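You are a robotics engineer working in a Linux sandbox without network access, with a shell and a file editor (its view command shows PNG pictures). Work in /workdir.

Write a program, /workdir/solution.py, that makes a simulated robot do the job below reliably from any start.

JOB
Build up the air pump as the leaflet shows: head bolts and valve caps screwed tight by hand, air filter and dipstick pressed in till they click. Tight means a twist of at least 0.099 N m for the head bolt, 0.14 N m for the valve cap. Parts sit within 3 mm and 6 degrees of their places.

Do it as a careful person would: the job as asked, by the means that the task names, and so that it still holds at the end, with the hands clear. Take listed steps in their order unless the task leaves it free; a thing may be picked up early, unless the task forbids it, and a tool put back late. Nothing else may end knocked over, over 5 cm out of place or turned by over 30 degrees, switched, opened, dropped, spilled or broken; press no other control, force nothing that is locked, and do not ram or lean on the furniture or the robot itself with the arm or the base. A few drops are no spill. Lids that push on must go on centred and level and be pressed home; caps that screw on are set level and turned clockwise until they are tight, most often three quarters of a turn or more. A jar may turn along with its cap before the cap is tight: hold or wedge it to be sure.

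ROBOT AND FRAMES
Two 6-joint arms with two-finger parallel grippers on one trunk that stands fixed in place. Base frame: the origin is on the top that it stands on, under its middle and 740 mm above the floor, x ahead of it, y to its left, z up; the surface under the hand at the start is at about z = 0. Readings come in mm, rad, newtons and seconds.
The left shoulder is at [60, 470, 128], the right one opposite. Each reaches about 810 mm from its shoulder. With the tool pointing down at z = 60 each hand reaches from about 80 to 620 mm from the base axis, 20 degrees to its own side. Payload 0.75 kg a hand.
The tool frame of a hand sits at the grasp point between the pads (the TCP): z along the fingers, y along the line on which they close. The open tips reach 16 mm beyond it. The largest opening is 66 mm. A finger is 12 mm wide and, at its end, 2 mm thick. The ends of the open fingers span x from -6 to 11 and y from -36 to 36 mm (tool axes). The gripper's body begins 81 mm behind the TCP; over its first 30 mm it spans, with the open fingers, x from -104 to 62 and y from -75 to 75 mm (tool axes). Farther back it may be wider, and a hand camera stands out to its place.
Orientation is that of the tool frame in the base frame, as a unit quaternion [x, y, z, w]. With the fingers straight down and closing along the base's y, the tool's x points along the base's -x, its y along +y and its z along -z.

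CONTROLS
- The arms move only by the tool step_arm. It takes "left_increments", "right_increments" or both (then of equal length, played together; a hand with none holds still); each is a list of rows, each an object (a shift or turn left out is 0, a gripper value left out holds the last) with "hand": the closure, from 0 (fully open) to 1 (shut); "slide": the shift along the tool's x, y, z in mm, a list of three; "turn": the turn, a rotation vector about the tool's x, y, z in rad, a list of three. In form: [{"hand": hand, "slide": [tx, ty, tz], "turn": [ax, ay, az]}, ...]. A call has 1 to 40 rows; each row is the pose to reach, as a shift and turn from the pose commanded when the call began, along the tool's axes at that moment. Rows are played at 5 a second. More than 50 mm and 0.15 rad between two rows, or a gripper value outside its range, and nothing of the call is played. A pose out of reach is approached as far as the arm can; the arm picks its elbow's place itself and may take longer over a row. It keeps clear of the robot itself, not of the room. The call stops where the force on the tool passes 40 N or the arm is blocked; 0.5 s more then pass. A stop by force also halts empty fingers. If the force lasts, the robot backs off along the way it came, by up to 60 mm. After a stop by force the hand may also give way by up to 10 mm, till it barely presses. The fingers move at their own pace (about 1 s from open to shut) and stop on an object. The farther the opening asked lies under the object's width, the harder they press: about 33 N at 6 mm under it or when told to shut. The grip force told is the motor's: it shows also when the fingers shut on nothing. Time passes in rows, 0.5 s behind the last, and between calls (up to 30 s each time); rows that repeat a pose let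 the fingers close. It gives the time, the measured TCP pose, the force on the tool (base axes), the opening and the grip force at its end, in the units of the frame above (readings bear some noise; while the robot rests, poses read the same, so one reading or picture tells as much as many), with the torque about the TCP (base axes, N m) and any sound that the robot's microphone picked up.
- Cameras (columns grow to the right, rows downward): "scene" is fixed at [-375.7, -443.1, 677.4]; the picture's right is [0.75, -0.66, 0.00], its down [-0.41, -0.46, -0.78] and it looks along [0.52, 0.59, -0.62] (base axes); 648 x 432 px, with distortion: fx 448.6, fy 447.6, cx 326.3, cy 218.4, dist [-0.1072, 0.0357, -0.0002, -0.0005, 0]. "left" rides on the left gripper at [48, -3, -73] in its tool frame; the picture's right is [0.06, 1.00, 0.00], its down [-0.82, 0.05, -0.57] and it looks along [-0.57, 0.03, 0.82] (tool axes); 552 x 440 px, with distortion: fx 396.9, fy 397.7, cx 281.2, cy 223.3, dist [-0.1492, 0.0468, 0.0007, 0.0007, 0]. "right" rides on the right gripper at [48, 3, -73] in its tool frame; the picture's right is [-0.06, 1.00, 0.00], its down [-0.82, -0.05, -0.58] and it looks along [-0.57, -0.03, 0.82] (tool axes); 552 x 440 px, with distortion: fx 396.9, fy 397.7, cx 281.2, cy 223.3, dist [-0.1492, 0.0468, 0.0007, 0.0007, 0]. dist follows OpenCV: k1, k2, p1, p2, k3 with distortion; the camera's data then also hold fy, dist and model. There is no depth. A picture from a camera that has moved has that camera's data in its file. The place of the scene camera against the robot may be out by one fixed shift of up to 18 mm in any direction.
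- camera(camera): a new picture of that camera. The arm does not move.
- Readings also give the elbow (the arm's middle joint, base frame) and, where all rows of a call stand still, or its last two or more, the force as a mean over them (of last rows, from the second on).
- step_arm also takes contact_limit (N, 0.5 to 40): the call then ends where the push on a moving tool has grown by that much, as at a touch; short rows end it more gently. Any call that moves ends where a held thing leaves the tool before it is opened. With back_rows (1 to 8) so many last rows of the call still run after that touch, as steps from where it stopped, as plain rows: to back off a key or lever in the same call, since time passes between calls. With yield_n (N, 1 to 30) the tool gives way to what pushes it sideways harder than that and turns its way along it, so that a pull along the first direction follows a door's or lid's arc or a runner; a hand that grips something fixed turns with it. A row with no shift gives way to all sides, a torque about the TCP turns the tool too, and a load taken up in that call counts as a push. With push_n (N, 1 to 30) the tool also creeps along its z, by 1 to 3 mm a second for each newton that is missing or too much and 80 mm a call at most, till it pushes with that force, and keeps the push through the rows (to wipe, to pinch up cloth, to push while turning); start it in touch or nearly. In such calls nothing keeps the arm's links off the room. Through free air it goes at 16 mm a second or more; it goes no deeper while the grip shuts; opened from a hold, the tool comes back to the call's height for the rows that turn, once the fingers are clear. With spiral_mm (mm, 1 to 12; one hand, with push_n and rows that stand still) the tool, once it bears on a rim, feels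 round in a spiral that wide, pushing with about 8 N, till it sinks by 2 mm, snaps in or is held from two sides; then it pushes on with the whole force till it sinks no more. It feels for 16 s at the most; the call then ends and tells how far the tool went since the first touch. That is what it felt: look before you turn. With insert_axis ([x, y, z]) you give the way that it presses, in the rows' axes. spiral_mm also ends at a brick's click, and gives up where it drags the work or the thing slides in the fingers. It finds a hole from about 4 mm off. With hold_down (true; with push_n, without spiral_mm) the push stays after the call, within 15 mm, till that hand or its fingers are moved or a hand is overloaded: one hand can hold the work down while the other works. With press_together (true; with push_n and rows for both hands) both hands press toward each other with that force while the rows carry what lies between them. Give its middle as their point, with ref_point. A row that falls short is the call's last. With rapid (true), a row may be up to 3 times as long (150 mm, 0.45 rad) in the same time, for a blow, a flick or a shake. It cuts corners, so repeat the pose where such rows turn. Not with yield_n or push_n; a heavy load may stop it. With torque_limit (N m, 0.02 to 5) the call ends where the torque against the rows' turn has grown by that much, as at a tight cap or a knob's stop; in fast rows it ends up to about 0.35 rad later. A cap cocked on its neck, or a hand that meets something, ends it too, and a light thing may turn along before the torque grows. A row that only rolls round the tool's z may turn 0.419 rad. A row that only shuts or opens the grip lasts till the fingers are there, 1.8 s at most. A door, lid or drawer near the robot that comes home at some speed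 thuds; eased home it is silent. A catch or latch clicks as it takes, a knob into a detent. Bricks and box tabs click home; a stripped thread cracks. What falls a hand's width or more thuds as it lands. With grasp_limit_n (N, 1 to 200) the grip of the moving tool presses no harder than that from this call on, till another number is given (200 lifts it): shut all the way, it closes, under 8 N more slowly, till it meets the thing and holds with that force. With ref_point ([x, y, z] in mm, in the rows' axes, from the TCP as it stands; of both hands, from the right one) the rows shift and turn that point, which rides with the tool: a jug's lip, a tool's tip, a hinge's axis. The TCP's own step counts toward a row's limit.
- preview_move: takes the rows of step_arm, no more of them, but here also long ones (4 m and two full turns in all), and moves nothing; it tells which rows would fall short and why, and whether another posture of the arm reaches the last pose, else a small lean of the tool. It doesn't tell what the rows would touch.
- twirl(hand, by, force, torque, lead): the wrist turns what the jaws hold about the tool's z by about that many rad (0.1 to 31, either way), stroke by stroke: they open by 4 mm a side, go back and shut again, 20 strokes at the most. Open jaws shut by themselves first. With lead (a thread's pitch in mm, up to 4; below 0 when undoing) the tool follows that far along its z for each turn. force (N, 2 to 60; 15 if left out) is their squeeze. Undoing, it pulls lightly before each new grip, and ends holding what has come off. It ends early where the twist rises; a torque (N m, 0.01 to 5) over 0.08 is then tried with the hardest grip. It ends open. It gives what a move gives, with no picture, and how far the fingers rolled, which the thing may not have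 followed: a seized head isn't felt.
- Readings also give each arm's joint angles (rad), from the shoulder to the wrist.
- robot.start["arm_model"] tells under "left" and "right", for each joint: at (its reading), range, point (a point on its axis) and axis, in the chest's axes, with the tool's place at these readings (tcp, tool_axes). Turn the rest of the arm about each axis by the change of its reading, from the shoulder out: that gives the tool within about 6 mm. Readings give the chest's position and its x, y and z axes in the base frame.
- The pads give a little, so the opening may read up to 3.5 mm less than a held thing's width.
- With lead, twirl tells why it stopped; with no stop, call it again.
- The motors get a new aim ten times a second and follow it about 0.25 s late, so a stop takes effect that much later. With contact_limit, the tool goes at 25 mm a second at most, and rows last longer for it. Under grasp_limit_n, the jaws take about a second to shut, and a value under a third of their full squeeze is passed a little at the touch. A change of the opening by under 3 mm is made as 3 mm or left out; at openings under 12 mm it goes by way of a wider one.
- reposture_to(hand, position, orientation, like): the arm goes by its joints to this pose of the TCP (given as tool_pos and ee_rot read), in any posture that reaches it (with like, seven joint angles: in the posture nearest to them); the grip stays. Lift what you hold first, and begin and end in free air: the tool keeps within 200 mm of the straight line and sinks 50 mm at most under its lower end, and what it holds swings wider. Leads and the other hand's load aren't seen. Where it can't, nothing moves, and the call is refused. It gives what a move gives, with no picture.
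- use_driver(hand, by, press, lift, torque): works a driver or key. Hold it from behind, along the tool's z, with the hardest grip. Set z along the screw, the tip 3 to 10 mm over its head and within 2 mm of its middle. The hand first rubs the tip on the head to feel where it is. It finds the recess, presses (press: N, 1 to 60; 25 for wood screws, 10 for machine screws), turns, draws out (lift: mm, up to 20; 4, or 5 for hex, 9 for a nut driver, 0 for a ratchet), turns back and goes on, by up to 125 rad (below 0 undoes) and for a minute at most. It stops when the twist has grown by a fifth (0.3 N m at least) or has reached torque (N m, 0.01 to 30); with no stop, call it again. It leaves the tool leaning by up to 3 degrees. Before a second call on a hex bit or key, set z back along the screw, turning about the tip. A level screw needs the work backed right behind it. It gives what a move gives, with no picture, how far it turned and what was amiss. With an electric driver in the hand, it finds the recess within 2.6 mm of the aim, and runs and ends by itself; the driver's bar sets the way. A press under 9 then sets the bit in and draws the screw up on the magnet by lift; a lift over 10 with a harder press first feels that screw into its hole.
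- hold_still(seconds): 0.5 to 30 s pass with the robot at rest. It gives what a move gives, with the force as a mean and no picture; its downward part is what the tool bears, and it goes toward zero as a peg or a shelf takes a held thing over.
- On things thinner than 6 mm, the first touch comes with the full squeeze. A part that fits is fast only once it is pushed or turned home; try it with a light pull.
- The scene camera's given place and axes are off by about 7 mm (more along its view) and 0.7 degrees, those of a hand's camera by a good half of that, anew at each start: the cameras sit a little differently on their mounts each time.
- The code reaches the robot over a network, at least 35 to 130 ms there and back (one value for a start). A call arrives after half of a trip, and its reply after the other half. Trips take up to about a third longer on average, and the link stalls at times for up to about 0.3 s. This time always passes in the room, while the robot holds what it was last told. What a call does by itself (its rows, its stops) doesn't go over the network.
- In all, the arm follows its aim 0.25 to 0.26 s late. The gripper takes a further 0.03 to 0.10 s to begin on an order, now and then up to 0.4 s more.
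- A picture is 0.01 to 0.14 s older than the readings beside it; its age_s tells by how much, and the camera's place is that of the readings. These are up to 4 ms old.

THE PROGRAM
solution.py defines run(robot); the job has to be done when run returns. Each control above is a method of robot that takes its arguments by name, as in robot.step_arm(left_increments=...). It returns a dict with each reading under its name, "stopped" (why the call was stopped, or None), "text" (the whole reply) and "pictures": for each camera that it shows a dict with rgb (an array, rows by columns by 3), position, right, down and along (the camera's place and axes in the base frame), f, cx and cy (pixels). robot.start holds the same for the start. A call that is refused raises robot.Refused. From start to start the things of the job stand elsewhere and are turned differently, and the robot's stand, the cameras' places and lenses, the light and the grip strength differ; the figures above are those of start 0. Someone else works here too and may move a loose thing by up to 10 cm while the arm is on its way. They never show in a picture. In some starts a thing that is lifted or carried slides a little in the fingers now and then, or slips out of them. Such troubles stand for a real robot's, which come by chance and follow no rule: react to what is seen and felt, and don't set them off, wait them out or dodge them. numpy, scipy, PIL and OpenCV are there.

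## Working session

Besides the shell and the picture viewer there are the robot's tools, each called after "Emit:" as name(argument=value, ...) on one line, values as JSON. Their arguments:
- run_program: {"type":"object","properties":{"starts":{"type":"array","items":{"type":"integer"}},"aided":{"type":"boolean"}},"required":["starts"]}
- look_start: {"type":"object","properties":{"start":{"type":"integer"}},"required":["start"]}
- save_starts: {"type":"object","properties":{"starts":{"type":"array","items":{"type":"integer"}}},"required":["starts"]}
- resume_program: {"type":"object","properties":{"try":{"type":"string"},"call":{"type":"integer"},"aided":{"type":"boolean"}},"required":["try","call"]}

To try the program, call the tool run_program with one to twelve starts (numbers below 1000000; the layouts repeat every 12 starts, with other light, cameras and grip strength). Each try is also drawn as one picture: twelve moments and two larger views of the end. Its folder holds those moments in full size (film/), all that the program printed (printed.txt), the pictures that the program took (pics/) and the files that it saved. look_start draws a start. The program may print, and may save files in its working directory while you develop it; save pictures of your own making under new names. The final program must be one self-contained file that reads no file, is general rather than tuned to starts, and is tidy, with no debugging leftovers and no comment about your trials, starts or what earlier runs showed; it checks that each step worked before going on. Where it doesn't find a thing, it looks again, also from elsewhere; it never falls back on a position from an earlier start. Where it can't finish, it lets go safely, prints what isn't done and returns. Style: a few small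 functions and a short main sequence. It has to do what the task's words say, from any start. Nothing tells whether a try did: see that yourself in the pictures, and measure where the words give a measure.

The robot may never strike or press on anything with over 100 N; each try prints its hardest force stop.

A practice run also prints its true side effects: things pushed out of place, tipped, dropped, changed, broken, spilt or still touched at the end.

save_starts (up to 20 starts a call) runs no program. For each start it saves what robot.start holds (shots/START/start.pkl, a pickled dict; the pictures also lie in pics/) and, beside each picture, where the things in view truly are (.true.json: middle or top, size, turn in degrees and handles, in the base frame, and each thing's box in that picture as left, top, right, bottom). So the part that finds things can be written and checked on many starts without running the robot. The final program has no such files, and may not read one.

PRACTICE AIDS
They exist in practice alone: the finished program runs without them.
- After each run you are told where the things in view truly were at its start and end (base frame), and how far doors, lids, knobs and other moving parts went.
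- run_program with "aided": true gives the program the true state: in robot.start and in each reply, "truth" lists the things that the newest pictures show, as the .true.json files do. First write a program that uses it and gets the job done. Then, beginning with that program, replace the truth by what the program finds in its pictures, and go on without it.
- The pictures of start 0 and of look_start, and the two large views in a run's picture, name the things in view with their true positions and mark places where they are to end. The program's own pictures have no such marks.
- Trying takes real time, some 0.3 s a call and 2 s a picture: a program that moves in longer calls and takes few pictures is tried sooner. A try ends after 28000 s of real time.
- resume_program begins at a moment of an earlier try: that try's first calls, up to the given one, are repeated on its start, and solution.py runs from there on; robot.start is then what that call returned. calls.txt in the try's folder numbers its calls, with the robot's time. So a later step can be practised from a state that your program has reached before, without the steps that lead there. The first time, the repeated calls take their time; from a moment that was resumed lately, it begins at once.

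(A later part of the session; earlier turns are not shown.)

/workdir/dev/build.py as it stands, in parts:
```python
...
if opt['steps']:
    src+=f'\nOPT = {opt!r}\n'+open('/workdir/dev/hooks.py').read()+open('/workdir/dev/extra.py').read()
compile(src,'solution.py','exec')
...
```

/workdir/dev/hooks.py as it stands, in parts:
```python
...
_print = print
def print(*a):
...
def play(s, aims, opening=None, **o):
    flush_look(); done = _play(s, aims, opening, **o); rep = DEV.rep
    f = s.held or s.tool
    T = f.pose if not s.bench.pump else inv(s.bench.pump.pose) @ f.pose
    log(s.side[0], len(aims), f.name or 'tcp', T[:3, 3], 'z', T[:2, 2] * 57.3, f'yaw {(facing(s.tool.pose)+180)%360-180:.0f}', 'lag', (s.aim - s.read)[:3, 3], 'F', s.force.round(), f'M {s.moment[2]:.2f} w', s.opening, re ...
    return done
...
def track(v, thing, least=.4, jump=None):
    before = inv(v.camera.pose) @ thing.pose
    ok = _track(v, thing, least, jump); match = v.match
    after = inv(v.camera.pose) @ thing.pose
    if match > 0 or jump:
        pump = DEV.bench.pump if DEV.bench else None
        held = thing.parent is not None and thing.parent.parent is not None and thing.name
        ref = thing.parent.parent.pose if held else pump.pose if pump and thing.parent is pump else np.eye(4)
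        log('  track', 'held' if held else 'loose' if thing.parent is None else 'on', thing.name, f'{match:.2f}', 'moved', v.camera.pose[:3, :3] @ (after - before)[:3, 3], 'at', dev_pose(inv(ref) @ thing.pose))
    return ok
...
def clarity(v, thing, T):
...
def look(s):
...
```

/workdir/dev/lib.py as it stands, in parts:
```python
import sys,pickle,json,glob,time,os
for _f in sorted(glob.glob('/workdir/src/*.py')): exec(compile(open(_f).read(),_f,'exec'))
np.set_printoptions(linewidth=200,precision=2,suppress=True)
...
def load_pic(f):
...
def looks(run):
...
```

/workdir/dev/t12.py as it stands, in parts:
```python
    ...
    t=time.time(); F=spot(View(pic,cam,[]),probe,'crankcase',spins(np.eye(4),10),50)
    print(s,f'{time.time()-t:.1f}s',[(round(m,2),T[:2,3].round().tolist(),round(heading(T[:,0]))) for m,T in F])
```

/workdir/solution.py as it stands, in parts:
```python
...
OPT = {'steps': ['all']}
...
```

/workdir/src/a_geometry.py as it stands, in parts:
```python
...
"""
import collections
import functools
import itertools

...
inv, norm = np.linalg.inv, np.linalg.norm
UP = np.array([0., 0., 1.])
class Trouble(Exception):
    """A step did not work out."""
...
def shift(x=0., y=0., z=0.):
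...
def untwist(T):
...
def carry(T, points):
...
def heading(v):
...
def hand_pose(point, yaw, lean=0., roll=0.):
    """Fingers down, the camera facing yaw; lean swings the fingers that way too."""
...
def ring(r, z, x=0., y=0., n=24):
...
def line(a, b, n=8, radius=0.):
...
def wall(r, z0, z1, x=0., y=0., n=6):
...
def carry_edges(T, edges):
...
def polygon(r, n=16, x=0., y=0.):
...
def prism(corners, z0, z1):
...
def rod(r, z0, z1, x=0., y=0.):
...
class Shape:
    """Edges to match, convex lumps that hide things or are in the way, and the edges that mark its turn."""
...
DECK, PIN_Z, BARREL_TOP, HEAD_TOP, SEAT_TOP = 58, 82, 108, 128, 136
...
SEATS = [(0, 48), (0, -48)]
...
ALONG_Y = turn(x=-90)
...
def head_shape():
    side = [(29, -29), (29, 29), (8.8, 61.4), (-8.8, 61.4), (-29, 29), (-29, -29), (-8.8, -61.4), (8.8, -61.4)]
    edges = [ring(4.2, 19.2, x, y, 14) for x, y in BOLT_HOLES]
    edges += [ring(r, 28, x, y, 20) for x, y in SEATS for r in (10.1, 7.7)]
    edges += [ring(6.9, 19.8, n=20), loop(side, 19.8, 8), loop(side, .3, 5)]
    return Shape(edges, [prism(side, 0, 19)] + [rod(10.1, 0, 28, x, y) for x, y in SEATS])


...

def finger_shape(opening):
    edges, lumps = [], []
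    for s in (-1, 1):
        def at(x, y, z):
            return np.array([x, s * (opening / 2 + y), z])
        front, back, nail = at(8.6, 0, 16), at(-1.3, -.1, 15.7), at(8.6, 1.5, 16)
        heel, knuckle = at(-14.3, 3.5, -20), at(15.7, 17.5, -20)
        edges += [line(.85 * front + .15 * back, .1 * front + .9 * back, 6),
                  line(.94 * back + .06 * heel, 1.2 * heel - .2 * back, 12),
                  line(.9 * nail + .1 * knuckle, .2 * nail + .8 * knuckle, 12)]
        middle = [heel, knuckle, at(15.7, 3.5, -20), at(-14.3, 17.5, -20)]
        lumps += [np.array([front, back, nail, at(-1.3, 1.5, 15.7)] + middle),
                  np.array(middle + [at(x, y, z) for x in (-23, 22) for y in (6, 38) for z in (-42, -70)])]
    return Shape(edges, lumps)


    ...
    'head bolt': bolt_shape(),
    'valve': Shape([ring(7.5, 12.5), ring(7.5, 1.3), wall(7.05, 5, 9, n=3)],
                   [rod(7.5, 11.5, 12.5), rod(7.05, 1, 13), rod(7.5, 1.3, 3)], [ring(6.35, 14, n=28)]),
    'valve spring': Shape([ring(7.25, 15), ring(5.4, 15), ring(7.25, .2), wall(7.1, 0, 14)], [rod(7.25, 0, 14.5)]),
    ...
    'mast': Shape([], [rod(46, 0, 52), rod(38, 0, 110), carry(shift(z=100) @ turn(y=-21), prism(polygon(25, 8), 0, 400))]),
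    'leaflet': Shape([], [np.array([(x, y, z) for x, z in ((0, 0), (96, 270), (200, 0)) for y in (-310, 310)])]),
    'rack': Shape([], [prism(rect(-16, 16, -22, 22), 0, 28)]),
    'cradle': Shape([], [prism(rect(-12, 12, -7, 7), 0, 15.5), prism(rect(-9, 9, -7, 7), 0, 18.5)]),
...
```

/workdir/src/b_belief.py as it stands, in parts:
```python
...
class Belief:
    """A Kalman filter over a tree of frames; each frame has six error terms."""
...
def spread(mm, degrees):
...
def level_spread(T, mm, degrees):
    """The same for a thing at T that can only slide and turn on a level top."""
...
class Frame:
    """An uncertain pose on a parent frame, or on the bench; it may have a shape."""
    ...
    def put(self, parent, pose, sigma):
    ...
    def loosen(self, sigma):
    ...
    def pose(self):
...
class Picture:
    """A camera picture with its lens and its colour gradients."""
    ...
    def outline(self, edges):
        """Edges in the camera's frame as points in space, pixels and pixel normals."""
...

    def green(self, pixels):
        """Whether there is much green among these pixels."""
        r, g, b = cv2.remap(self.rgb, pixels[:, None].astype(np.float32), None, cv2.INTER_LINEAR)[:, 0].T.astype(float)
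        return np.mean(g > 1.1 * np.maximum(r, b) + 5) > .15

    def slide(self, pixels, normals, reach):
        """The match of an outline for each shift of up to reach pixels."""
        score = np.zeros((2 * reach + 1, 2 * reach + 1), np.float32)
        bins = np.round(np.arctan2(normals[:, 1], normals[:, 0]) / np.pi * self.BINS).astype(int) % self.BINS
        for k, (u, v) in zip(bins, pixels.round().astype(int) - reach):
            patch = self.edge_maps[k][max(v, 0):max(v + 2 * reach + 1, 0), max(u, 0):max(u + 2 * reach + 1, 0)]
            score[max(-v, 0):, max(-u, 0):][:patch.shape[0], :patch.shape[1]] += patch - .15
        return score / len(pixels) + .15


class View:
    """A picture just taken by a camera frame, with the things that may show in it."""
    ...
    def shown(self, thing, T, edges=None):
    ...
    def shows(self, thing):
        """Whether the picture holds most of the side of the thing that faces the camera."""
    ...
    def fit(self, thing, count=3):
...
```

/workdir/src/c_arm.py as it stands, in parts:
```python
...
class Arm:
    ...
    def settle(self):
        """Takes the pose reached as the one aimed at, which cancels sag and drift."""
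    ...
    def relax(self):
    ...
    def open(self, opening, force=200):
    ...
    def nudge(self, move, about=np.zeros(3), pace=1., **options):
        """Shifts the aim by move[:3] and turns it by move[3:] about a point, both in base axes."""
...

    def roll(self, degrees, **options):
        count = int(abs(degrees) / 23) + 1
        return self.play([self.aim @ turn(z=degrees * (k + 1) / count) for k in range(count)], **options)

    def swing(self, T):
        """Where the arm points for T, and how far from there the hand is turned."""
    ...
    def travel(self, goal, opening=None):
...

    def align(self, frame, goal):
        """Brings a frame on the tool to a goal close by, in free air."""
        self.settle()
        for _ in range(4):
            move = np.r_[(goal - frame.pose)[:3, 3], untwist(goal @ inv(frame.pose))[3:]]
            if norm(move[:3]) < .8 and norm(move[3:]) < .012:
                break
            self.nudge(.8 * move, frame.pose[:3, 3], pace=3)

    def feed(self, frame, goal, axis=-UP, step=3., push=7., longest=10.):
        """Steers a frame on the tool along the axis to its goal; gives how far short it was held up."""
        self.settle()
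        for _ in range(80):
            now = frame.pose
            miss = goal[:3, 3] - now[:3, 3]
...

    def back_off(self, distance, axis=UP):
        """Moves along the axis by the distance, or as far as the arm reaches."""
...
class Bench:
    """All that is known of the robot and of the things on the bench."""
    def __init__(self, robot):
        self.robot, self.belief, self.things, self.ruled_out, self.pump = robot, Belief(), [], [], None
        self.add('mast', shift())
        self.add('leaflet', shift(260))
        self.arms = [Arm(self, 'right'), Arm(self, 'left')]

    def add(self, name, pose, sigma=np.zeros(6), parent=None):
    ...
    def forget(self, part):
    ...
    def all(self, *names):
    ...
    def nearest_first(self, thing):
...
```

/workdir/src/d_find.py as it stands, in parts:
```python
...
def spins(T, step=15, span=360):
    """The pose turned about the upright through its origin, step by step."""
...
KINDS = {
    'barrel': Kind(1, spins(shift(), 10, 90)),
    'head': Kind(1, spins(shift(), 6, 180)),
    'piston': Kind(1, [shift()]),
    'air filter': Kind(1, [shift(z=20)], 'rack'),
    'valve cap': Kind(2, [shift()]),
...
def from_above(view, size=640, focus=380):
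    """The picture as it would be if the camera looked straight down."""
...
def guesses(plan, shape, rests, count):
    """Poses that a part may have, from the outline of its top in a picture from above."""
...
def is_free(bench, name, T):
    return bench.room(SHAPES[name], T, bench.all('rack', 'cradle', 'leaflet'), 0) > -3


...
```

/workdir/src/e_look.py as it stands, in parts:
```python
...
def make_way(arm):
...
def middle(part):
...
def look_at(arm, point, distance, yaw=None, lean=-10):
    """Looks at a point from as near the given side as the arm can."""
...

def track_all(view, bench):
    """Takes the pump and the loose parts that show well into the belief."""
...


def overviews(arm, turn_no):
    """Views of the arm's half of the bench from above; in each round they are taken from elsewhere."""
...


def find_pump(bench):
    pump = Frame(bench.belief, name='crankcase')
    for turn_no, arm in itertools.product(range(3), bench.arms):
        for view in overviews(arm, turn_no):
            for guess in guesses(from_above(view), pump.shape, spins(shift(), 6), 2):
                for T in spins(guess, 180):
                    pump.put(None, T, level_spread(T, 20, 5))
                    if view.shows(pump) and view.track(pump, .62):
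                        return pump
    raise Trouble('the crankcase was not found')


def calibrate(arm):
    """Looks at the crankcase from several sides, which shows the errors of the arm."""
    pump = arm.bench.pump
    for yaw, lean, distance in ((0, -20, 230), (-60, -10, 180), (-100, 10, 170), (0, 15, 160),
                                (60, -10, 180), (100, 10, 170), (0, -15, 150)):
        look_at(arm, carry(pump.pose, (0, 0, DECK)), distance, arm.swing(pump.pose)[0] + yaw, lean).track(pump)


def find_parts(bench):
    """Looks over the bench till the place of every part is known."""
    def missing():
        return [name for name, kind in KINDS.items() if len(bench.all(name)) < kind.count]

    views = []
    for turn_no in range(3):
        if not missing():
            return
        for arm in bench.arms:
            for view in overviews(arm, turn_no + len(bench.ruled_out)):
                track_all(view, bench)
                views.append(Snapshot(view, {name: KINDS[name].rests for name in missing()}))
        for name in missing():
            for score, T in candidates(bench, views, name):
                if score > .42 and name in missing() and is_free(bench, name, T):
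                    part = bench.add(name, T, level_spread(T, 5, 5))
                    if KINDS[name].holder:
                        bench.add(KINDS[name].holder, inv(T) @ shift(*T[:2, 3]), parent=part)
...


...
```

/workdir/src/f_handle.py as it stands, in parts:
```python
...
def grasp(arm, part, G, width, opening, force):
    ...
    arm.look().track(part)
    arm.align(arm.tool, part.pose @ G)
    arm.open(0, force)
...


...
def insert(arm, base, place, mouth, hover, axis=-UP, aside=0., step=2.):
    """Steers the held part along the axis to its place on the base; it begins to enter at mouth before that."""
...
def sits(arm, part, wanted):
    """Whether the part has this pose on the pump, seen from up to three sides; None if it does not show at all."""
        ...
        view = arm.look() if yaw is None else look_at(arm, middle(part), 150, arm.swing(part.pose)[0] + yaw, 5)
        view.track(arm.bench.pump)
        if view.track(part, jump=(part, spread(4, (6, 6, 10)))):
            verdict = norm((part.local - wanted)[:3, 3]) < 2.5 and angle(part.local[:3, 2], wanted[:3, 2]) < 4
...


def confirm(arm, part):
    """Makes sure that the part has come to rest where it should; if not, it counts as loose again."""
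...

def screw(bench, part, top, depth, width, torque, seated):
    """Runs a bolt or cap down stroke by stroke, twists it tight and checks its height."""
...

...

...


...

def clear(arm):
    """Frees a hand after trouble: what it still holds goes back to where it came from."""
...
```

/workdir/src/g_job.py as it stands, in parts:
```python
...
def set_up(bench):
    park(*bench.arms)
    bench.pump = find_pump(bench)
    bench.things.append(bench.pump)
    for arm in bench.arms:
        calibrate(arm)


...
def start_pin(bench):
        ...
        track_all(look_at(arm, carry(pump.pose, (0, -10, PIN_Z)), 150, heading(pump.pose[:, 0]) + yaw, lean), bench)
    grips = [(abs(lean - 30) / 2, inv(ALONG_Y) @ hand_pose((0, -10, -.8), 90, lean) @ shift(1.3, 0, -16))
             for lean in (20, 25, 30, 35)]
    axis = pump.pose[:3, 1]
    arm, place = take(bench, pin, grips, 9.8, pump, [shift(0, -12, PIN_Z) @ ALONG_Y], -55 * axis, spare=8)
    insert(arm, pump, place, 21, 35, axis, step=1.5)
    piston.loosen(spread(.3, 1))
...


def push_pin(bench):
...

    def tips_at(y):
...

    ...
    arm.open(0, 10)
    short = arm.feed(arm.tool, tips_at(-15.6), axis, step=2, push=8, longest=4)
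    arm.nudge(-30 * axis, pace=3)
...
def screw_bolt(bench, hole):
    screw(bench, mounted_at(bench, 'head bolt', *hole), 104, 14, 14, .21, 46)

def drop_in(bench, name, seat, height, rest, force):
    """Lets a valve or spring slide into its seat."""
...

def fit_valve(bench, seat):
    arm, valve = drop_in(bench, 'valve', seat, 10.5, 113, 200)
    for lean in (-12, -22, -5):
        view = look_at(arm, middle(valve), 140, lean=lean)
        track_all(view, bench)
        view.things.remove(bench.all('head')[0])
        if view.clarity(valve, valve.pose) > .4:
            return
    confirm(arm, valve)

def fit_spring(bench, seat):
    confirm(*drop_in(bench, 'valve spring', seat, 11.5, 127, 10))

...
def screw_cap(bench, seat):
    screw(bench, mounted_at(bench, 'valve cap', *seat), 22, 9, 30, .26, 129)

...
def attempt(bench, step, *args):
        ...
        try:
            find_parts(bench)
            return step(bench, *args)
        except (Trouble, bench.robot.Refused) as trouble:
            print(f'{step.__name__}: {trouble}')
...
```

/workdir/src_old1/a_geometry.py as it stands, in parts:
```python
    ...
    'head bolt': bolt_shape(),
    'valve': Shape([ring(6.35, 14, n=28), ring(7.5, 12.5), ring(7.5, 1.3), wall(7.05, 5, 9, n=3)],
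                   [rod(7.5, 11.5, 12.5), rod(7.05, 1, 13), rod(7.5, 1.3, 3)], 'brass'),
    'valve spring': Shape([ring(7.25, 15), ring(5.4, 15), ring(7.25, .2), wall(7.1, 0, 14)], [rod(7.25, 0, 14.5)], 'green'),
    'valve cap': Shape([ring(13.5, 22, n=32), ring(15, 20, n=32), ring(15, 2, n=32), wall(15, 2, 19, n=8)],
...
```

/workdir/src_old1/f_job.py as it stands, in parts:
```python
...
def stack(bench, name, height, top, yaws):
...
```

```bash
cd /workdir; cp -r src src_old2; python3 - <<'E'
def sub(f,a,b):
    s=open(f).read(); assert s.count(a)==1,(f,a,s.count(a)); open(f,'w').write(s.replace(a,b))
def between(f,a,b,new):
    s=open(f).read(); i=s.index(a); j=s.index(b,i) if b else len(s); open(f,'w').write(s[:i]+new+s[j:])
A,B,C,D,E_,F,G=['src/'+n for n in 'a_geometry.py b_belief.py c_arm.py d_find.py e_look.py f_handle.py g_job.py'.split()]
sub(A,"import collections\n","import collections\nimport copy\n")
sub(A,"""    return Shape(edges, [prism(side, 0, 19)] + [rod(10.1, 0, 28, x, y) for x, y in SEATS])
""","""    collar = np.stack([polygon(7.9, 8), polygon(10.3, 8)], axis=1)
    walls = [prism(np.vstack([collar[k - 1], collar[k]]) + seat, 0, 28) for seat in SEATS for k in range(8)]
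    return Shape(edges, [prism(side, 0, 19)] + walls)
""")
sub(A,"[ring(6.35, 14, n=28)]","[ring(6.35, 14, n=40)]")
sub(A,"""def finger_shape(opening):""","""def leaflet_shape():
    face = np.array([(0, -210, 0), (0, 210, 0), (134, 210, 265), (134, -210, 265)])
    return Shape([line(a, b, 30) for a, b in zip(face, np.roll(face, -1, 0))],
                 [np.vstack([face, face[:2] + (193, 0, 0)]) * (1, 1.07, 1)])


def finger_shape(opening):""")
sub(A,"""    'leaflet': Shape([], [np.array([(x, y, z) for x, z in ((0, 0), (96, 270), (200, 0)) for y in (-310, 310)])]),
""","""    'leaflet': leaflet_shape(),
    'unseen': Shape([], [np.array([(x, y, z) for x, z in ((0, 0), (134, 270), (200, 0)) for y in (-310, 310)])]),
""")
sub(C,"""        self.robot, self.belief, self.things, self.ruled_out, self.pump = robot, Belief(), [], [], None
        self.add('mast', shift())
        self.add('leaflet', shift(260))
""","""        self.robot, self.belief, self.things, self.ruled_out = robot, Belief(), [], []
        self.add('mast', shift())
        self.add('unseen', shift(255))
        self.pump = self.add('crankcase', shift(z=-1000))
""")
between(C,"    def align(","    def feed(",'''    def align(self, frame, goal, within=.8):
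        """Brings a frame on the tool to a goal close by, in free air."""
        self.settle()
        for _ in range(6):
            move = np.r_[(goal - frame.pose)[:3, 3], untwist(goal @ inv(frame.pose))[3:]]
            if norm(move[:3]) < within and norm(move[3:]) < within / 65:
                break
            self.nudge(.7 * move, frame.pose[:3, 3], pace=3)

''')
sub(C,"""    def roll(self, degrees, **options):
        count = int(abs(degrees) / 23) + 1""","""    def roll(self, degrees, pace=23., **options):
        count = int(abs(degrees) / pace) + 1""")
sub(D,"bench.all('rack', 'cradle', 'leaflet')","bench.all('rack', 'cradle', 'unseen')")
between(E_,"def track_all(","def overviews(",'''def as_one(view, bench, without=None):
    """The pump with its barrel and head as one thing, and the view of it."""
    mounted = [part for part in bench.all('barrel', 'head') if part.parent is bench.pump and part is not without]
    bodies = [(np.eye(4), bench.pump.shape)] + [(part.local, part.shape) for part in mounted]
    whole = copy.copy(bench.pump)
    whole.shape = Shape([carry_edges(T, shape.edges) for T, shape in bodies],
                        [carry(T, lump) for T, shape in bodies for lump in shape.lumps])
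    return View(view.picture, view.camera, [thing for thing in view.things if thing not in (bench.pump, *mounted)]), whole


def track_pump(view, bench, without=None):
    """Takes the pump into the belief, also if it has slid; tells whether it was seen."""
    view, whole = as_one(view, bench, without)
    return view.track(whole, .55) or view.track(whole, .45, jump=(bench.pump, level_spread(whole.pose, 5, 5)))


def track_all(view, bench):
    """Takes the pump, its parts and the loose parts that show well into the belief; tells whether the pump was seen."""
    seen = track_pump(view, bench)
    for part in bench.all(*KINDS):
        if part.parent is bench.pump:
            view.track(part)
        elif part.parent is None and view.shows(part):
            view.track(part, .5)
    return seen


''')
between(E_,"def find_pump(","def find_parts(",'''def find_pump(bench):
    """Looks over the bench till the pump shows."""
    pump = bench.pump
    for turn_no, arm in itertools.product(range(3), bench.arms):
        for view in overviews(arm, turn_no):
            view, whole = as_one(view, bench)
            fits, last = [], pump.pose
            for guess in guesses(from_above(view), whole.shape, spins(shift(), 6), 3) + [last]:
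                for whole.local in spins(guess, 180):
                    pump.put(None, last, level_spread(whole.local, 20, 5))
                    fits.append((view.fit(whole)[0] if view.shows(whole) else 0, whole.local))
            match, T = max(fits, key=lambda fit: fit[0])
            if match > .58:
                pump.put(None, T, level_spread(T, 20, 5))
                return track_pump(view, bench)
    raise Trouble('the crankcase was not found')


def calibrate(arm):
    """Looks at the crankcase from several sides, which shows the errors of the arm."""
    pump = arm.bench.pump
    for yaw, lean, distance in ((0, -20, 230), (-60, -10, 180), (-100, 10, 170), (0, 15, 160),
                                (60, -10, 180), (100, 10, 170), (0, -15, 150)):
        if not look_at(arm, carry(pump.pose, (0, 0, DECK)), distance, arm.swing(pump.pose)[0] + yaw, lean).track(pump):
            find_pump(arm.bench)


def find_leaflet(bench, picture):
    """Once the leaflet is found in the scene's picture, the hands may use the far side of the bench up to it."""
    view = View(picture, Frame(bench.belief, None, picture.read_pose, spread(12, .7)), [])
    leaflet = Frame(bench.belief, None, shift(330, 30), spread((40, 80, 0), (0, 0, 9)), 'leaflet')
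    view.track(bench.pump, .5)
    if view.track(leaflet, .45):
        bench.forget(bench.all('unseen')[0])
        bench.add('leaflet', leaflet.pose @ shift(-15))


''')
sub(F,"arm.align(arm.tool, part.pose @ G)","arm.align(arm.tool, part.pose @ G, 1.3)")
sub(F,"        view.track(arm.bench.pump)\n","        track_pump(view, arm.bench, part)\n")
between(F,"def screw(","def clear(",'''def screw(bench, part, height, width, torque, seated, push=0, lift=0):
    """Runs a bolt or cap down stroke by stroke with a light grip, twists it tight and checks its height."""
    arm, stiff, tight = make_way(bench.nearest_first(bench.pump)[0]), False, False

    def over(above, along=0):
        return hand_pose(carry(part.pose, (0, 0, height + above)), arm.swing(part.pose)[0] + 155) @ shift(along)

    arm.travel(over(28), width + 8)
    for _ in range(14):
        if not track_all(arm.look(), bench):
            raise Trouble('the pump does not show')
        arm.feed(arm.tool, over(0, -3 * stiff), step=4)
        arm.align(arm.tool, over(0, -3 * stiff), 1.3)
        if stiff:
            stiff, tight = False, tighten(arm, part, torque)
        else:
            arm.open(0, 12)
            if push:
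                arm.nudge(-push * UP, pace=2)
            stiff = not arm.roll(310, 23 if part.local[2, 3] > seated + 2 else 10, torque_limit=.08)
        arm.relax()
        arm.open(width + 8)
        bench.pump.loosen(level_spread(shift(), .5, .5))
        part.local[2, 3] = max(part.local[2, 3] - 1.1, seated)
        part.loosen(spread((.2, .2, 1.2), (.3, .3, 30)))
        if tight:
            break
        if lift:
            arm.back_off(lift)
        arm.roll(arm.swing(arm.tool.pose)[1] - 155)
    arm.back_off(35)
    if not tight or not sits(arm, part, shift(z=seated - part.local[2, 3]) @ part.local):
        raise Trouble(f'the {part.name} is not screwed home')


def tighten(arm, part, torque):
    """Grips hard, bears down so that the pump stays put, and twists in small steps; tells whether the torque came."""
    arm.open(0)
    arm.relax()
    arm.nudge(-3 * UP)
    twists = [0, 0]
    while len(twists) < 30 and arm.opening > 3 and arm.nudge(np.radians([0, 0, 0, 0, 0, -1.5]), part.pose[:3, 3]):
        twists.append(-arm.moment @ arm.read[:3, 2])
        if np.mean(twists[-3:]) > torque:
            return True
    return False


''')
sub(G,"""    bench.pump = find_pump(bench)
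    bench.things.append(bench.pump)
    for arm in bench.arms:
        calibrate(arm)
""","""    scene = Picture(bench.robot.camera(camera='scene')['pictures']['scene'])
    find_pump(bench)
    for arm in bench.arms:
        calibrate(arm)
    find_leaflet(bench, scene)
""")
sub(G,"hand_pose((0, -10, -.8), 90, lean)","hand_pose((0, -11.2, -2.5), 90, lean)")
sub(G,"[shift(0, -12, PIN_Z) @ ALONG_Y], -55 * axis, spare=8)\n    insert(arm, pump, place, 21,","[shift(0, -11.5, PIN_Z) @ ALONG_Y], -55 * axis, spare=8)\n    insert(arm, pump, place, 21.5,")
sub(G,"tips_at(-15.6), axis","tips_at(-16.4), axis")
sub(G,"104, 14, 14, .21, 46)","107, 15, .16, 46)")
sub(G,"22, 9, 30, .26, 129)","30, 29.5, .21, 129, push=4, lift=10)")
between(G,"def fit_valve(","def fit_spring(",'''def fit_valve(bench, seat):
    arm, valve = drop_in(bench, 'valve', seat, 10.5, 113, 200)
    views = (look_at(eye, middle(valve), 140, lean=lean) for eye in bench.nearest_first(valve) for lean in (-12, -25))
    if not any(track_all(view, bench) and view.clarity(valve, valve.pose) > .45 for view in itertools.chain([arm.look()], views)):
        confirm(arm, valve)


''')
sub(G,"""        try:
            find_parts(bench)
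""","""        try:
            if tries_left < 5:
                find_pump(bench)
            find_parts(bench)
""")
H='dev/hooks.py'
sub(H,"    T = f.pose if not s.bench.pump else inv(s.bench.pump.pose) @ f.pose","    T = inv(s.bench.pump.pose) @ f.pose\n    if rep['clock'] > OPT.get('clock', 3400): _print('out of dev time'); raise SystemExit")
sub(H,"f'M {s.moment[2]:.2f} w'","f'M {-s.moment @ s.read[:3, 2]:.2f} w'")
sub(H,"    after = inv(v.camera.pose) @ thing.pose\n","    if thing.name == 'crankcase': thing = DEV.bench.pump\n    after = inv(v.camera.pose) @ thing.pose\n")
E
python3 dev/build.py all
cat > dev/t23.py <<'E'
exec(open('/workdir/dev/lib.py').read())
for run in ('028_start0','028_start7','028_start11'):
    out={}
    for l in looks(run):
        if not (5<=l['step']<=15): continue
        head=[T for n,T in l['things'] if n=='head']; pump=[T for n,T in l['things'] if n=='crankcase'][0]
        if not head or norm(l['cam'][:3,3]-head[0][:3,3])>190: continue
        b=Belief(); th=[]
        for n,T in l['things']:
            if n in('head','head bolt',None) or (n==l['held'] and norm(T[:3,3]-l['tool'][:3,3])<40 and T[2,3]>120):
                f=Frame(b,None,T,name=n); f.shape=f.shape or finger_shape(l['opening']); th.append(f)
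        v=View(load_pic(l['file']),Frame(b,None,l['cam']),th)
        for seat in SEATS:
            T=head[0]@shift(*np.sign((inv(pump)@head[0])[0,0])*np.array(seat),5)
            f=Frame(b,None,T,name='valve'); c=v.clarity(f,T)
            if c>0:
                tr=[o for o in l['truth'] if o['name']=='brass valve' and norm(np.array(o['centre'])-carry(T,(0,0,7)))<6]
                out.setdefault(bool(tr),[]).append((l['n'],round(c,2)))
    print(run,'empty',len(out.get(False,[])),sorted(out.get(False,[]),key=lambda x:-x[1])[:6]); print('   filled',out.get(True))
E
python3 dev/t23.py 2>&1 | sed 's/np.float64//g'
```

```text
{'steps': ['all']} 1602
028_start0 empty 56 [(871, (0.82)), (859, (0.42)), (1095, (0.28)), (1191, (0.27)), (1262, (0.26)), (911, (0.25))]
   filled [(1384, (0.81)), (1389, (0.72)), (1415, (0.18))]
028_start7 empty 39 [(1144, (0.66)), (1150, (0.6)), (1132, (0.57)), (1138, (0.56)), (979, (0.39)), (780, (0.38))]
   filled [(1254, (0.31)), (1259, (0.07)), (1265, (0.2)), (1424, (0.37)), (1427, (0.15)), (1431, (0.12)), (1437, (0.13)), (1444, (0.02)), (1449, (0.19)), (1455, (0.33))]
028_start11 empty 11 [(848, (0.21)), (694, (0.2)), (856, (0.18)), (615, (0.17)), (867, (0.16)), (852, (0.14))]
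   filled None
```

```bash
cd /workdir; python3 - <<'E'
s=open('dev/t23.py').read()
s=s.replace("c=v.clarity(f,T)","""px=v.shown(f,inv(l['cam'])@T,ring(4,14))[2]; c=0
            if len(px)>=4:
                col=lambda px: np.median(cv2.remap(v.picture.rgb,px[:,None].astype(np.float32),None,cv2.INTER_LINEAR)[:,0].astype(float),axis=0)
                a=col(px); rim=col(v.picture.outline(carry_edges(inv(l['cam'])@T,ring(9,23)))[1])
                c=1+(a[0]-a[2])/(a[0]+a[2]+20)-(rim[0]-rim[2])/(rim[0]+rim[2]+20)""")
s=s.replace("('028_start0','028_start7','028_start11')","('028_start0','028_start7','028_start11','028_start3')").replace("if not (5<=l['step']<=15)","if not (5<=l['step']<=(11 if '3' in run[-1] else 15))")
s=s.replace("out.setdefault(bool(tr),[])","out.setdefault(bool(tr) or (l['n'] in(1281,1350) and run[-1]=='0' and l['n']+seat[1]>1300),[])")
open('dev/t24.py','w').write(s)
E
python3 dev/t24.py 2>&1 | sed 's/np.float64//g'
```

```text
028_start0 empty 61 [(1343, (1.57)), (1277, (1.52)), (1256, (1.07)), (1317, (1.07)), (539, (1.06)), (539, (1.06))]
   filled [(1384, (1.4)), (1389, (1.43)), (1394, (1.4)), (1415, (1.02))]
028_start7 empty 48 [(1247, (1.47)), (1237, (1.17)), (609, (1.04)), (613, (1.04)), (1051, (1.04)), (1228, (1.04))]
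   filled [(1254, (1.51)), (1259, (1.34)), (1265, (1.35)), (1424, (1.55)), (1427, (1.52)), (1431, (1.45)), (1437, (1.44)), (1444, (1.32)), (1449, (1.58)), (1455, (1.48))]
028_start11 empty 10 [(856, (1.05)), (694, (1.04)), (848, (1.03)), (852, (1.03)), (867, (1.03)), (867, (1.03))]
   filled None
028_start3 empty 34 [(581, (1.06)), (577, (1.05)), (660, (1.05)), (940, (1.05)), (814, (1.04)), (945, (1.04))]
   filled None
```

```bash
cd /workdir; cat > dev/ed.py <<'E'
def sub(f,a,b):
    s=open(f).read(); assert s.count(a)==1,(f,a,s.count(a)); open(f,'w').write(s.replace(a,b))
def between(f,a,b,new):
    s=open(f).read(); i=s.index(a); j=s.index(b,i) if b else len(s); open(f,'w').write(s[:i]+new+s[j:])
A,B,C,D,E_,F,G=['/workdir/src/'+n for n in 'a_geometry.py b_belief.py c_arm.py d_find.py e_look.py f_handle.py g_job.py'.split()]
H='/workdir/dev/hooks.py'
E
python3 - <<'E'
exec(open('dev/ed.py').read())
between(A,"    'valve': Shape(","    'valve spring'","""    'valve': Shape([ring(6.35, 14, n=28), ring(7.5, 12.5), ring(7.5, 1.3), wall(7.05, 5, 9, n=3)],
                   [rod(7.5, 11.5, 12.5), rod(7.05, 1, 13), rod(7.5, 1.3, 3)]),
""")
between(B,"    def green(","    def slide(",'''    def colours(self, pixels):
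        return cv2.remap(self.rgb, pixels[:, None].astype(np.float32), None, cv2.INTER_LINEAR)[:, 0].T.astype(float)

    def green(self, pixels):
        """Whether there is much green among these pixels."""
        r, g, b = self.colours(pixels)
        return np.mean(g > 1.1 * np.maximum(r, b) + 5) > .15

    def yellowness(self, pixels):
        r, _, b = np.median(self.colours(pixels), axis=1)
        return (r - b) / (r + b + 20)

''')
between(G,"def fit_valve(","def fit_spring(",'''def brass_in_seat(view, valve):
    """Whether it is more yellow down where the valve belongs than on the seat's rim."""
    T, picture = inv(view.camera.pose) @ valve.pose, view.picture
    inner, rim = view.shown(valve, T, ring(4, 14))[2], picture.outline(carry_edges(T, ring(9, 23)))[1]
    return len(inner) > 3 and picture.yellowness(inner) > picture.yellowness(rim) + .18


def fit_valve(bench, seat):
    arm, valve = drop_in(bench, 'valve', seat, 10.5, 113, 200)
    views = (look_at(eye, middle(valve), 140, lean=lean) for eye in bench.nearest_first(valve) for lean in (-12, -25))
    if not any(track_all(view, bench) and brass_in_seat(view, valve) for view in itertools.chain([arm.look()], views)):
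        confirm(arm, valve)


''')
sub(E_,"    for part in bench.all(*KINDS):\n        if part.parent is bench.pump:","    for part in bench.all(*KINDS):\n        if part.parent is bench.pump and part.name != 'valve':")
E
python3 dev/build.py all
cat > dev/t25.py <<'E'
exec(open('/workdir/dev/lib.py').read())
# re-finding the pump in overview pictures, at several stages
class Bn: pass
for run,lo,hi in (('028_start0',0,30),('028_start7',1456,1520),('028_start7',1530,1600),('028_start11',150,200)):
    for l in looks(run):
        if not lo<=l['n']<=hi or l['cam'][2,3]<280: continue
        b=Bench.__new__(Bench); b.belief=Belief(); b.things=[]
        P=[T for n,T in l['things'] if n=='crankcase']
        b.pump=b.add('crankcase',shift(z=-1000))
        if P:
            for n,T in l['things']:
                if n in('barrel','head','head bolt') and T[2,3]>30: b.add(n,inv(P[0])@T,parent=b.pump)
        f=Frame(b.belief,None,[T for n,T in l['things'] if n is None][0]); f.shape=finger_shape(l['opening'])
        view=View(load_pic(l['file']),Frame(b.belief,None,l['cam']),b.things+[f]); t=time.time()
        view,whole=as_one(view,b); pump=b.pump; fits,last=[],pump.pose
        for guess in guesses(from_above(view), whole.shape, spins(shift(), 6), 3)+[last]:
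            for whole.local in spins(guess,180):
                pump.put(None,last,level_spread(whole.local,20,5))
                fits.append((view.fit(whole)[0] if view.shows(whole) else 0, whole.local))
        print(run,l['n'],len(b.things),[f'{m:.2f}@{T[0,3]:.0f},{T[1,3]:.0f},{heading(T[:,0]):.0f}' for m,T in fits if m>0],P and P[0][:2,3],f'{time.time()-t:.1f}s')
E
python3 dev/t25.py
```

```text
{'steps': ['all']} 1616
028_start0 8 1 ['0.54@156,51,-180', '0.83@156,51,0', '0.83@158,7,6', '0.54@158,7,-174', '0.54@137,51,-174', '0.83@137,51,6', '0.10@0,0,-180', '0.11@0,0,0'] [] 3.9s
028_start7 1463 7 ['0.11@142,-100,-12', '0.15@142,-100,168', '0.12@105,-194,150', '0.10@105,-194,-30', '0.11@155,-43,162', '0.10@155,-43,-18', '0.11@0,0,-180', '0.13@0,0,0'] [149.6   55.92] 4.8s
028_start7 1467 7 ['0.09@35,-119,-18', '0.14@35,-119,162', '0.08@38,-107,-96', '0.13@38,-107,84', '0.09@39,-123,102', '0.09@39,-123,-78', '0.06@0,0,-180', '0.07@0,0,0'] [149.54  55.92] 4.9s
028_start7 1471 7 ['0.10@33,-302,162', '0.07@33,-302,-18', '0.10@-4,-311,-18', '0.11@-4,-311,162', '0.10@34,-285,-180', '0.12@34,-285,0', '0.11@0,0,-180', '0.13@0,0,0'] [149.54  55.92] 5.3s
028_start7 1475 7 ['0.10@49,-384,144', '0.10@49,-384,-36', '0.10@121,-272,-174', '0.12@121,-272,6', '0.12@78,-253,-48', '0.11@78,-253,132', '0.10@0,0,-180', '0.10@0,0,0'] [149.55  55.92] 5.0s
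028_start7 1479 7 ['0.12@119,-230,-132', '0.12@119,-230,48', '0.07@134,-445,-144', '0.09@80,-240,150', '0.10@80,-240,-30', '0.09@0,0,-180', '0.10@0,0,0'] [149.54  55.92] 4.5s
028_start7 1483 7 ['0.13@146,-138,12', '0.11@146,-138,-168', '0.12@86,-214,-6', '0.11@86,-214,174', '0.09@245,-173,120', '0.09@245,-173,-60', '0.23@0,0,-180', '0.22@0,0,0'] [149.6   55.93] 5.4s
028_start7 1491 7 ['0.11@114,73,-54', '0.14@114,73,126', '0.11@110,82,-66', '0.13@110,82,114', '0.55@143,53,-12', '0.35@143,53,168', '0.20@0,0,-180', '0.21@0,0,0'] [149.57  56.01] 5.5s
028_start7 1495 7 ['0.10@30,152,-150', '0.09@30,152,30', '0.10@22,142,-132', '0.07@22,142,48', '0.10@32,140,-168', '0.10@32,140,12', '0.08@0,0,-180', '0.07@0,0,0'] [149.56  56.03] 5.3s
028_start7 1499 7 ['0.08@32,304,24', '0.10@32,304,-156', '0.07@0,0,-180', '0.05@0,0,0'] [149.56  56.03] 3.2s
028_start7 1503 7 ['0.12@121,268,-180', '0.10@121,268,0', '0.09@123,275,-168', '0.12@123,275,12', '0.08@117,237,-60', '0.09@117,237,120', '0.15@0,0,-180', '0.11@0,0,0'] [149.56  56.03] 5.3s
028_start7 1507 7 ['0.12@234,335,36', '0.14@234,335,-144', '0.11@198,358,-168', '0.10@198,358,12', '0.12@209,360,-180', '0.12@209,360,0', '0.13@0,0,-180', '0.13@0,0,0'] [149.54  56.04] 5.0s
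028_start7 1511 7 ['0.13@158,145,-12', '0.16@158,145,168', '0.16@154,116,144', '0.15@154,116,-36', '0.16@135,120,126', '0.15@135,120,-54', '0.14@0,0,-180', '0.12@0,0,0'] [149.51  56.12] 5.4s
028_start7 1536 7 ['0.62@150,18,12', '0.38@150,18,-168', '0.16@147,-23,0', '0.15@147,-23,-180', '0.62@149,56,0', '0.39@149,56,-180', '0.12@0,0,-180', '0.14@0,0,0'] [149.35  56.18] 5.3s
028_start7 1540 7 ['0.14@97,-14,138', '0.18@97,-14,-42', '0.12@32,-38,108', '0.13@32,-38,-72', '0.16@87,-33,168', '0.15@87,-33,-12', '0.22@0,0,-180', '0.15@0,0,0'] [149.32  56.22] 5.0s
028_start7 1544 7 ['0.12@62,-171,-150', '0.12@62,-171,30', '0.12@93,-269,12', '0.13@93,-269,-168', '0.20@0,0,-180', '0.22@0,0,0'] [149.32  56.19] 4.3s
028_start7 1548 7 ['0.13@133,-155,168', '0.12@133,-155,-12', '0.15@112,-155,12', '0.14@112,-155,-168', '0.11@174,-175,-126', '0.09@174,-175,54', '0.13@0,0,-180', '0.13@0,0,0'] [149.3   56.18] 5.0s
028_start7 1552 7 ['0.10@223,-172,-102', '0.11@223,-172,78', '0.13@306,-198,156', '0.11@306,-198,-24', '0.09@0,0,-180', '0.10@0,0,0'] [149.3   56.18] 3.7s
028_start7 1556 7 ['0.18@168,-63,12', '0.12@168,-63,-168', '0.15@174,-63,0', '0.15@174,-63,-180', '0.16@178,-66,-180', '0.18@178,-66,0', '0.19@0,0,-180', '0.21@0,0,0'] [149.29  56.19] 5.1s
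028_start7 1562 7 ['0.37@150,56,174', '0.50@150,56,-6', '0.20@116,71,-48', '0.22@116,71,132', '0.50@140,55,-12', '0.37@140,55,168', '0.19@0,0,-180', '0.21@0,0,0'] [149.27  56.31] 4.9s
028_start7 1566 7 ['0.16@16,26,36', '0.13@16,26,-144', '0.13@21,64,-60', '0.12@21,64,120', '0.12@24,82,-60', '0.13@24,82,120', '0.07@0,0,-180', '0.08@0,0,0'] [149.25  56.4 ] 5.4s
028_start7 1570 7 ['0.17@92,165,-114', '0.12@92,165,66', '0.12@65,163,-72', '0.13@65,163,108', '0.12@63,192,-174', '0.12@63,192,6', '0.10@0,0,-180', '0.09@0,0,0'] [149.24  56.39] 4.9s
028_start7 1574 7 ['0.19@170,134,84', '0.13@170,134,-96', '0.14@99,147,132', '0.14@99,147,-48', '0.12@144,145,-60', '0.12@144,145,120', '0.14@0,0,-180', '0.12@0,0,0'] [149.21  56.41] 4.9s
028_start7 1578 7 ['0.19@146,180,-78', '0.16@146,180,102', '0.14@202,192,-60', '0.12@202,192,120', '0.11@167,181,96', '0.15@167,181,-84', '0.09@0,0,-180', '0.08@0,0,0'] [149.2   56.41] 4.8s
028_start7 1582 7 ['0.23@161,81,-24', '0.19@161,81,156', '0.52@157,85,-6', '0.36@157,85,174', '0.17@160,89,156', '0.19@160,89,-24', '0.10@0,0,-180', '0.11@0,0,0'] [149.2  56.4] 5.3s
028_start7 1588 7 ['0.12@270,-65,-162', '0.11@270,-65,18', '0.13@256,-127,-54', '0.13@256,-127,126', '0.11@312,-99,126', '0.11@312,-99,-54', '0.13@0,0,-180', '0.12@0,0,0'] [149.19  56.41] 5.6s
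028_start7 1592 7 ['0.13@108,-114,168', '0.11@108,-114,-12', '0.11@122,-60,162', '0.12@122,-60,-18', '0.19@0,0,-180', '0.22@0,0,0'] [149.19  56.4 ] 4.4s
028_start7 1596 7 ['0.10@108,-280,-168', '0.13@108,-280,12', '0.13@94,-286,-150', '0.12@94,-286,30', '0.10@126,-344,-12', '0.11@126,-344,168', '0.05@0,0,-180', '0.04@0,0,0'] [149.18  56.4 ] 5.3s
028_start7 1600 7 ['0.13@219,-234,-48', '0.09@219,-234,132', '0.09@222,-187,-90', '0.11@222,-187,90', '0.16@0,0,-180', '0.19@0,0,0'] [149.18  56.4 ] 3.9s
028_start11 161 1 ['0.82@160,-50,0', '0.51@160,-50,-180', '0.17@297,-131,-12', '0.17@297,-131,168', '0.51@143,-76,-174', '0.82@143,-76,6', '0.23@0,0,-180', '0.18@0,0,0'] [160.16 -50.53] 4.1s
028_start11 165 1 ['0.55@160,-50,-180', '0.82@160,-50,0', '0.55@160,-29,-180', '0.82@160,-29,0', '0.82@160,-70,0', '0.55@160,-70,-180', '0.08@0,0,-180', '0.07@0,0,0'] [160.1  -50.38] 3.2s
028_start11 169 1 ['0.25@149,-115,-180', '0.18@221,-245,-60', '0.18@221,-245,120', '0.18@229,-258,-60', '0.18@229,-258,120', '0.13@0,0,-180', '0.15@0,0,0'] [160.04 -50.11] 2.7s
028_start11 173 1 ['0.16@294,-141,-78', '0.16@294,-141,102', '0.18@287,-143,-72', '0.16@287,-143,108', '0.16@302,-138,102', '0.17@302,-138,-78', '0.11@0,0,-180', '0.11@0,0,0'] [160.11 -50.2 ] 2.7s
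028_start11 178 1 ['0.14@489,-378,-90', '0.22@489,-378,90', '0.14@195,-318,90', '0.13@195,-318,-90', '0.18@0,0,-180', '0.18@0,0,0'] [160.12 -50.2 ] 2.7s
028_start11 182 1 ['0.18@309,-137,168', '0.17@309,-137,-12', '0.18@177,-103,126', '0.15@296,-120,-18', '0.14@296,-120,162', '0.07@0,0,-180', '0.11@0,0,0'] [160.12 -50.19] 3.4s
028_start11 188 1 ['0.16@132,103,150', '0.16@132,103,-30', '0.16@138,66,96', '0.18@138,66,-84', '0.15@144,125,-24', '0.14@144,125,156', '0.26@0,0,-180', '0.30@0,0,0'] [160.23 -50.19] 3.9s
028_start11 192 1 ['0.15@126,232,-60', '0.20@126,232,120', '0.18@135,130,-126', '0.14@135,130,54', '0.08@0,0,-180', '0.07@0,0,0'] [160.27 -50.21] 2.9s
028_start11 196 1 ['0.17@126,239,-60', '0.19@126,239,120', '0.19@138,185,84', '0.19@138,185,-96', '0.18@98,232,84', '0.16@98,232,-96', '0.12@0,0,-180', '0.09@0,0,0'] [160.25 -50.26] 3.2s
028_start11 200 1 ['0.21@129,236,120', '0.18@129,236,-60', '0.14@112,246,-96', '0.16@112,246,84', '0.12@149,235,-114', '0.17@149,235,66', '0.18@0,0,-180', '0.18@0,0,0'] [160.21 -50.26] 3.7s
```

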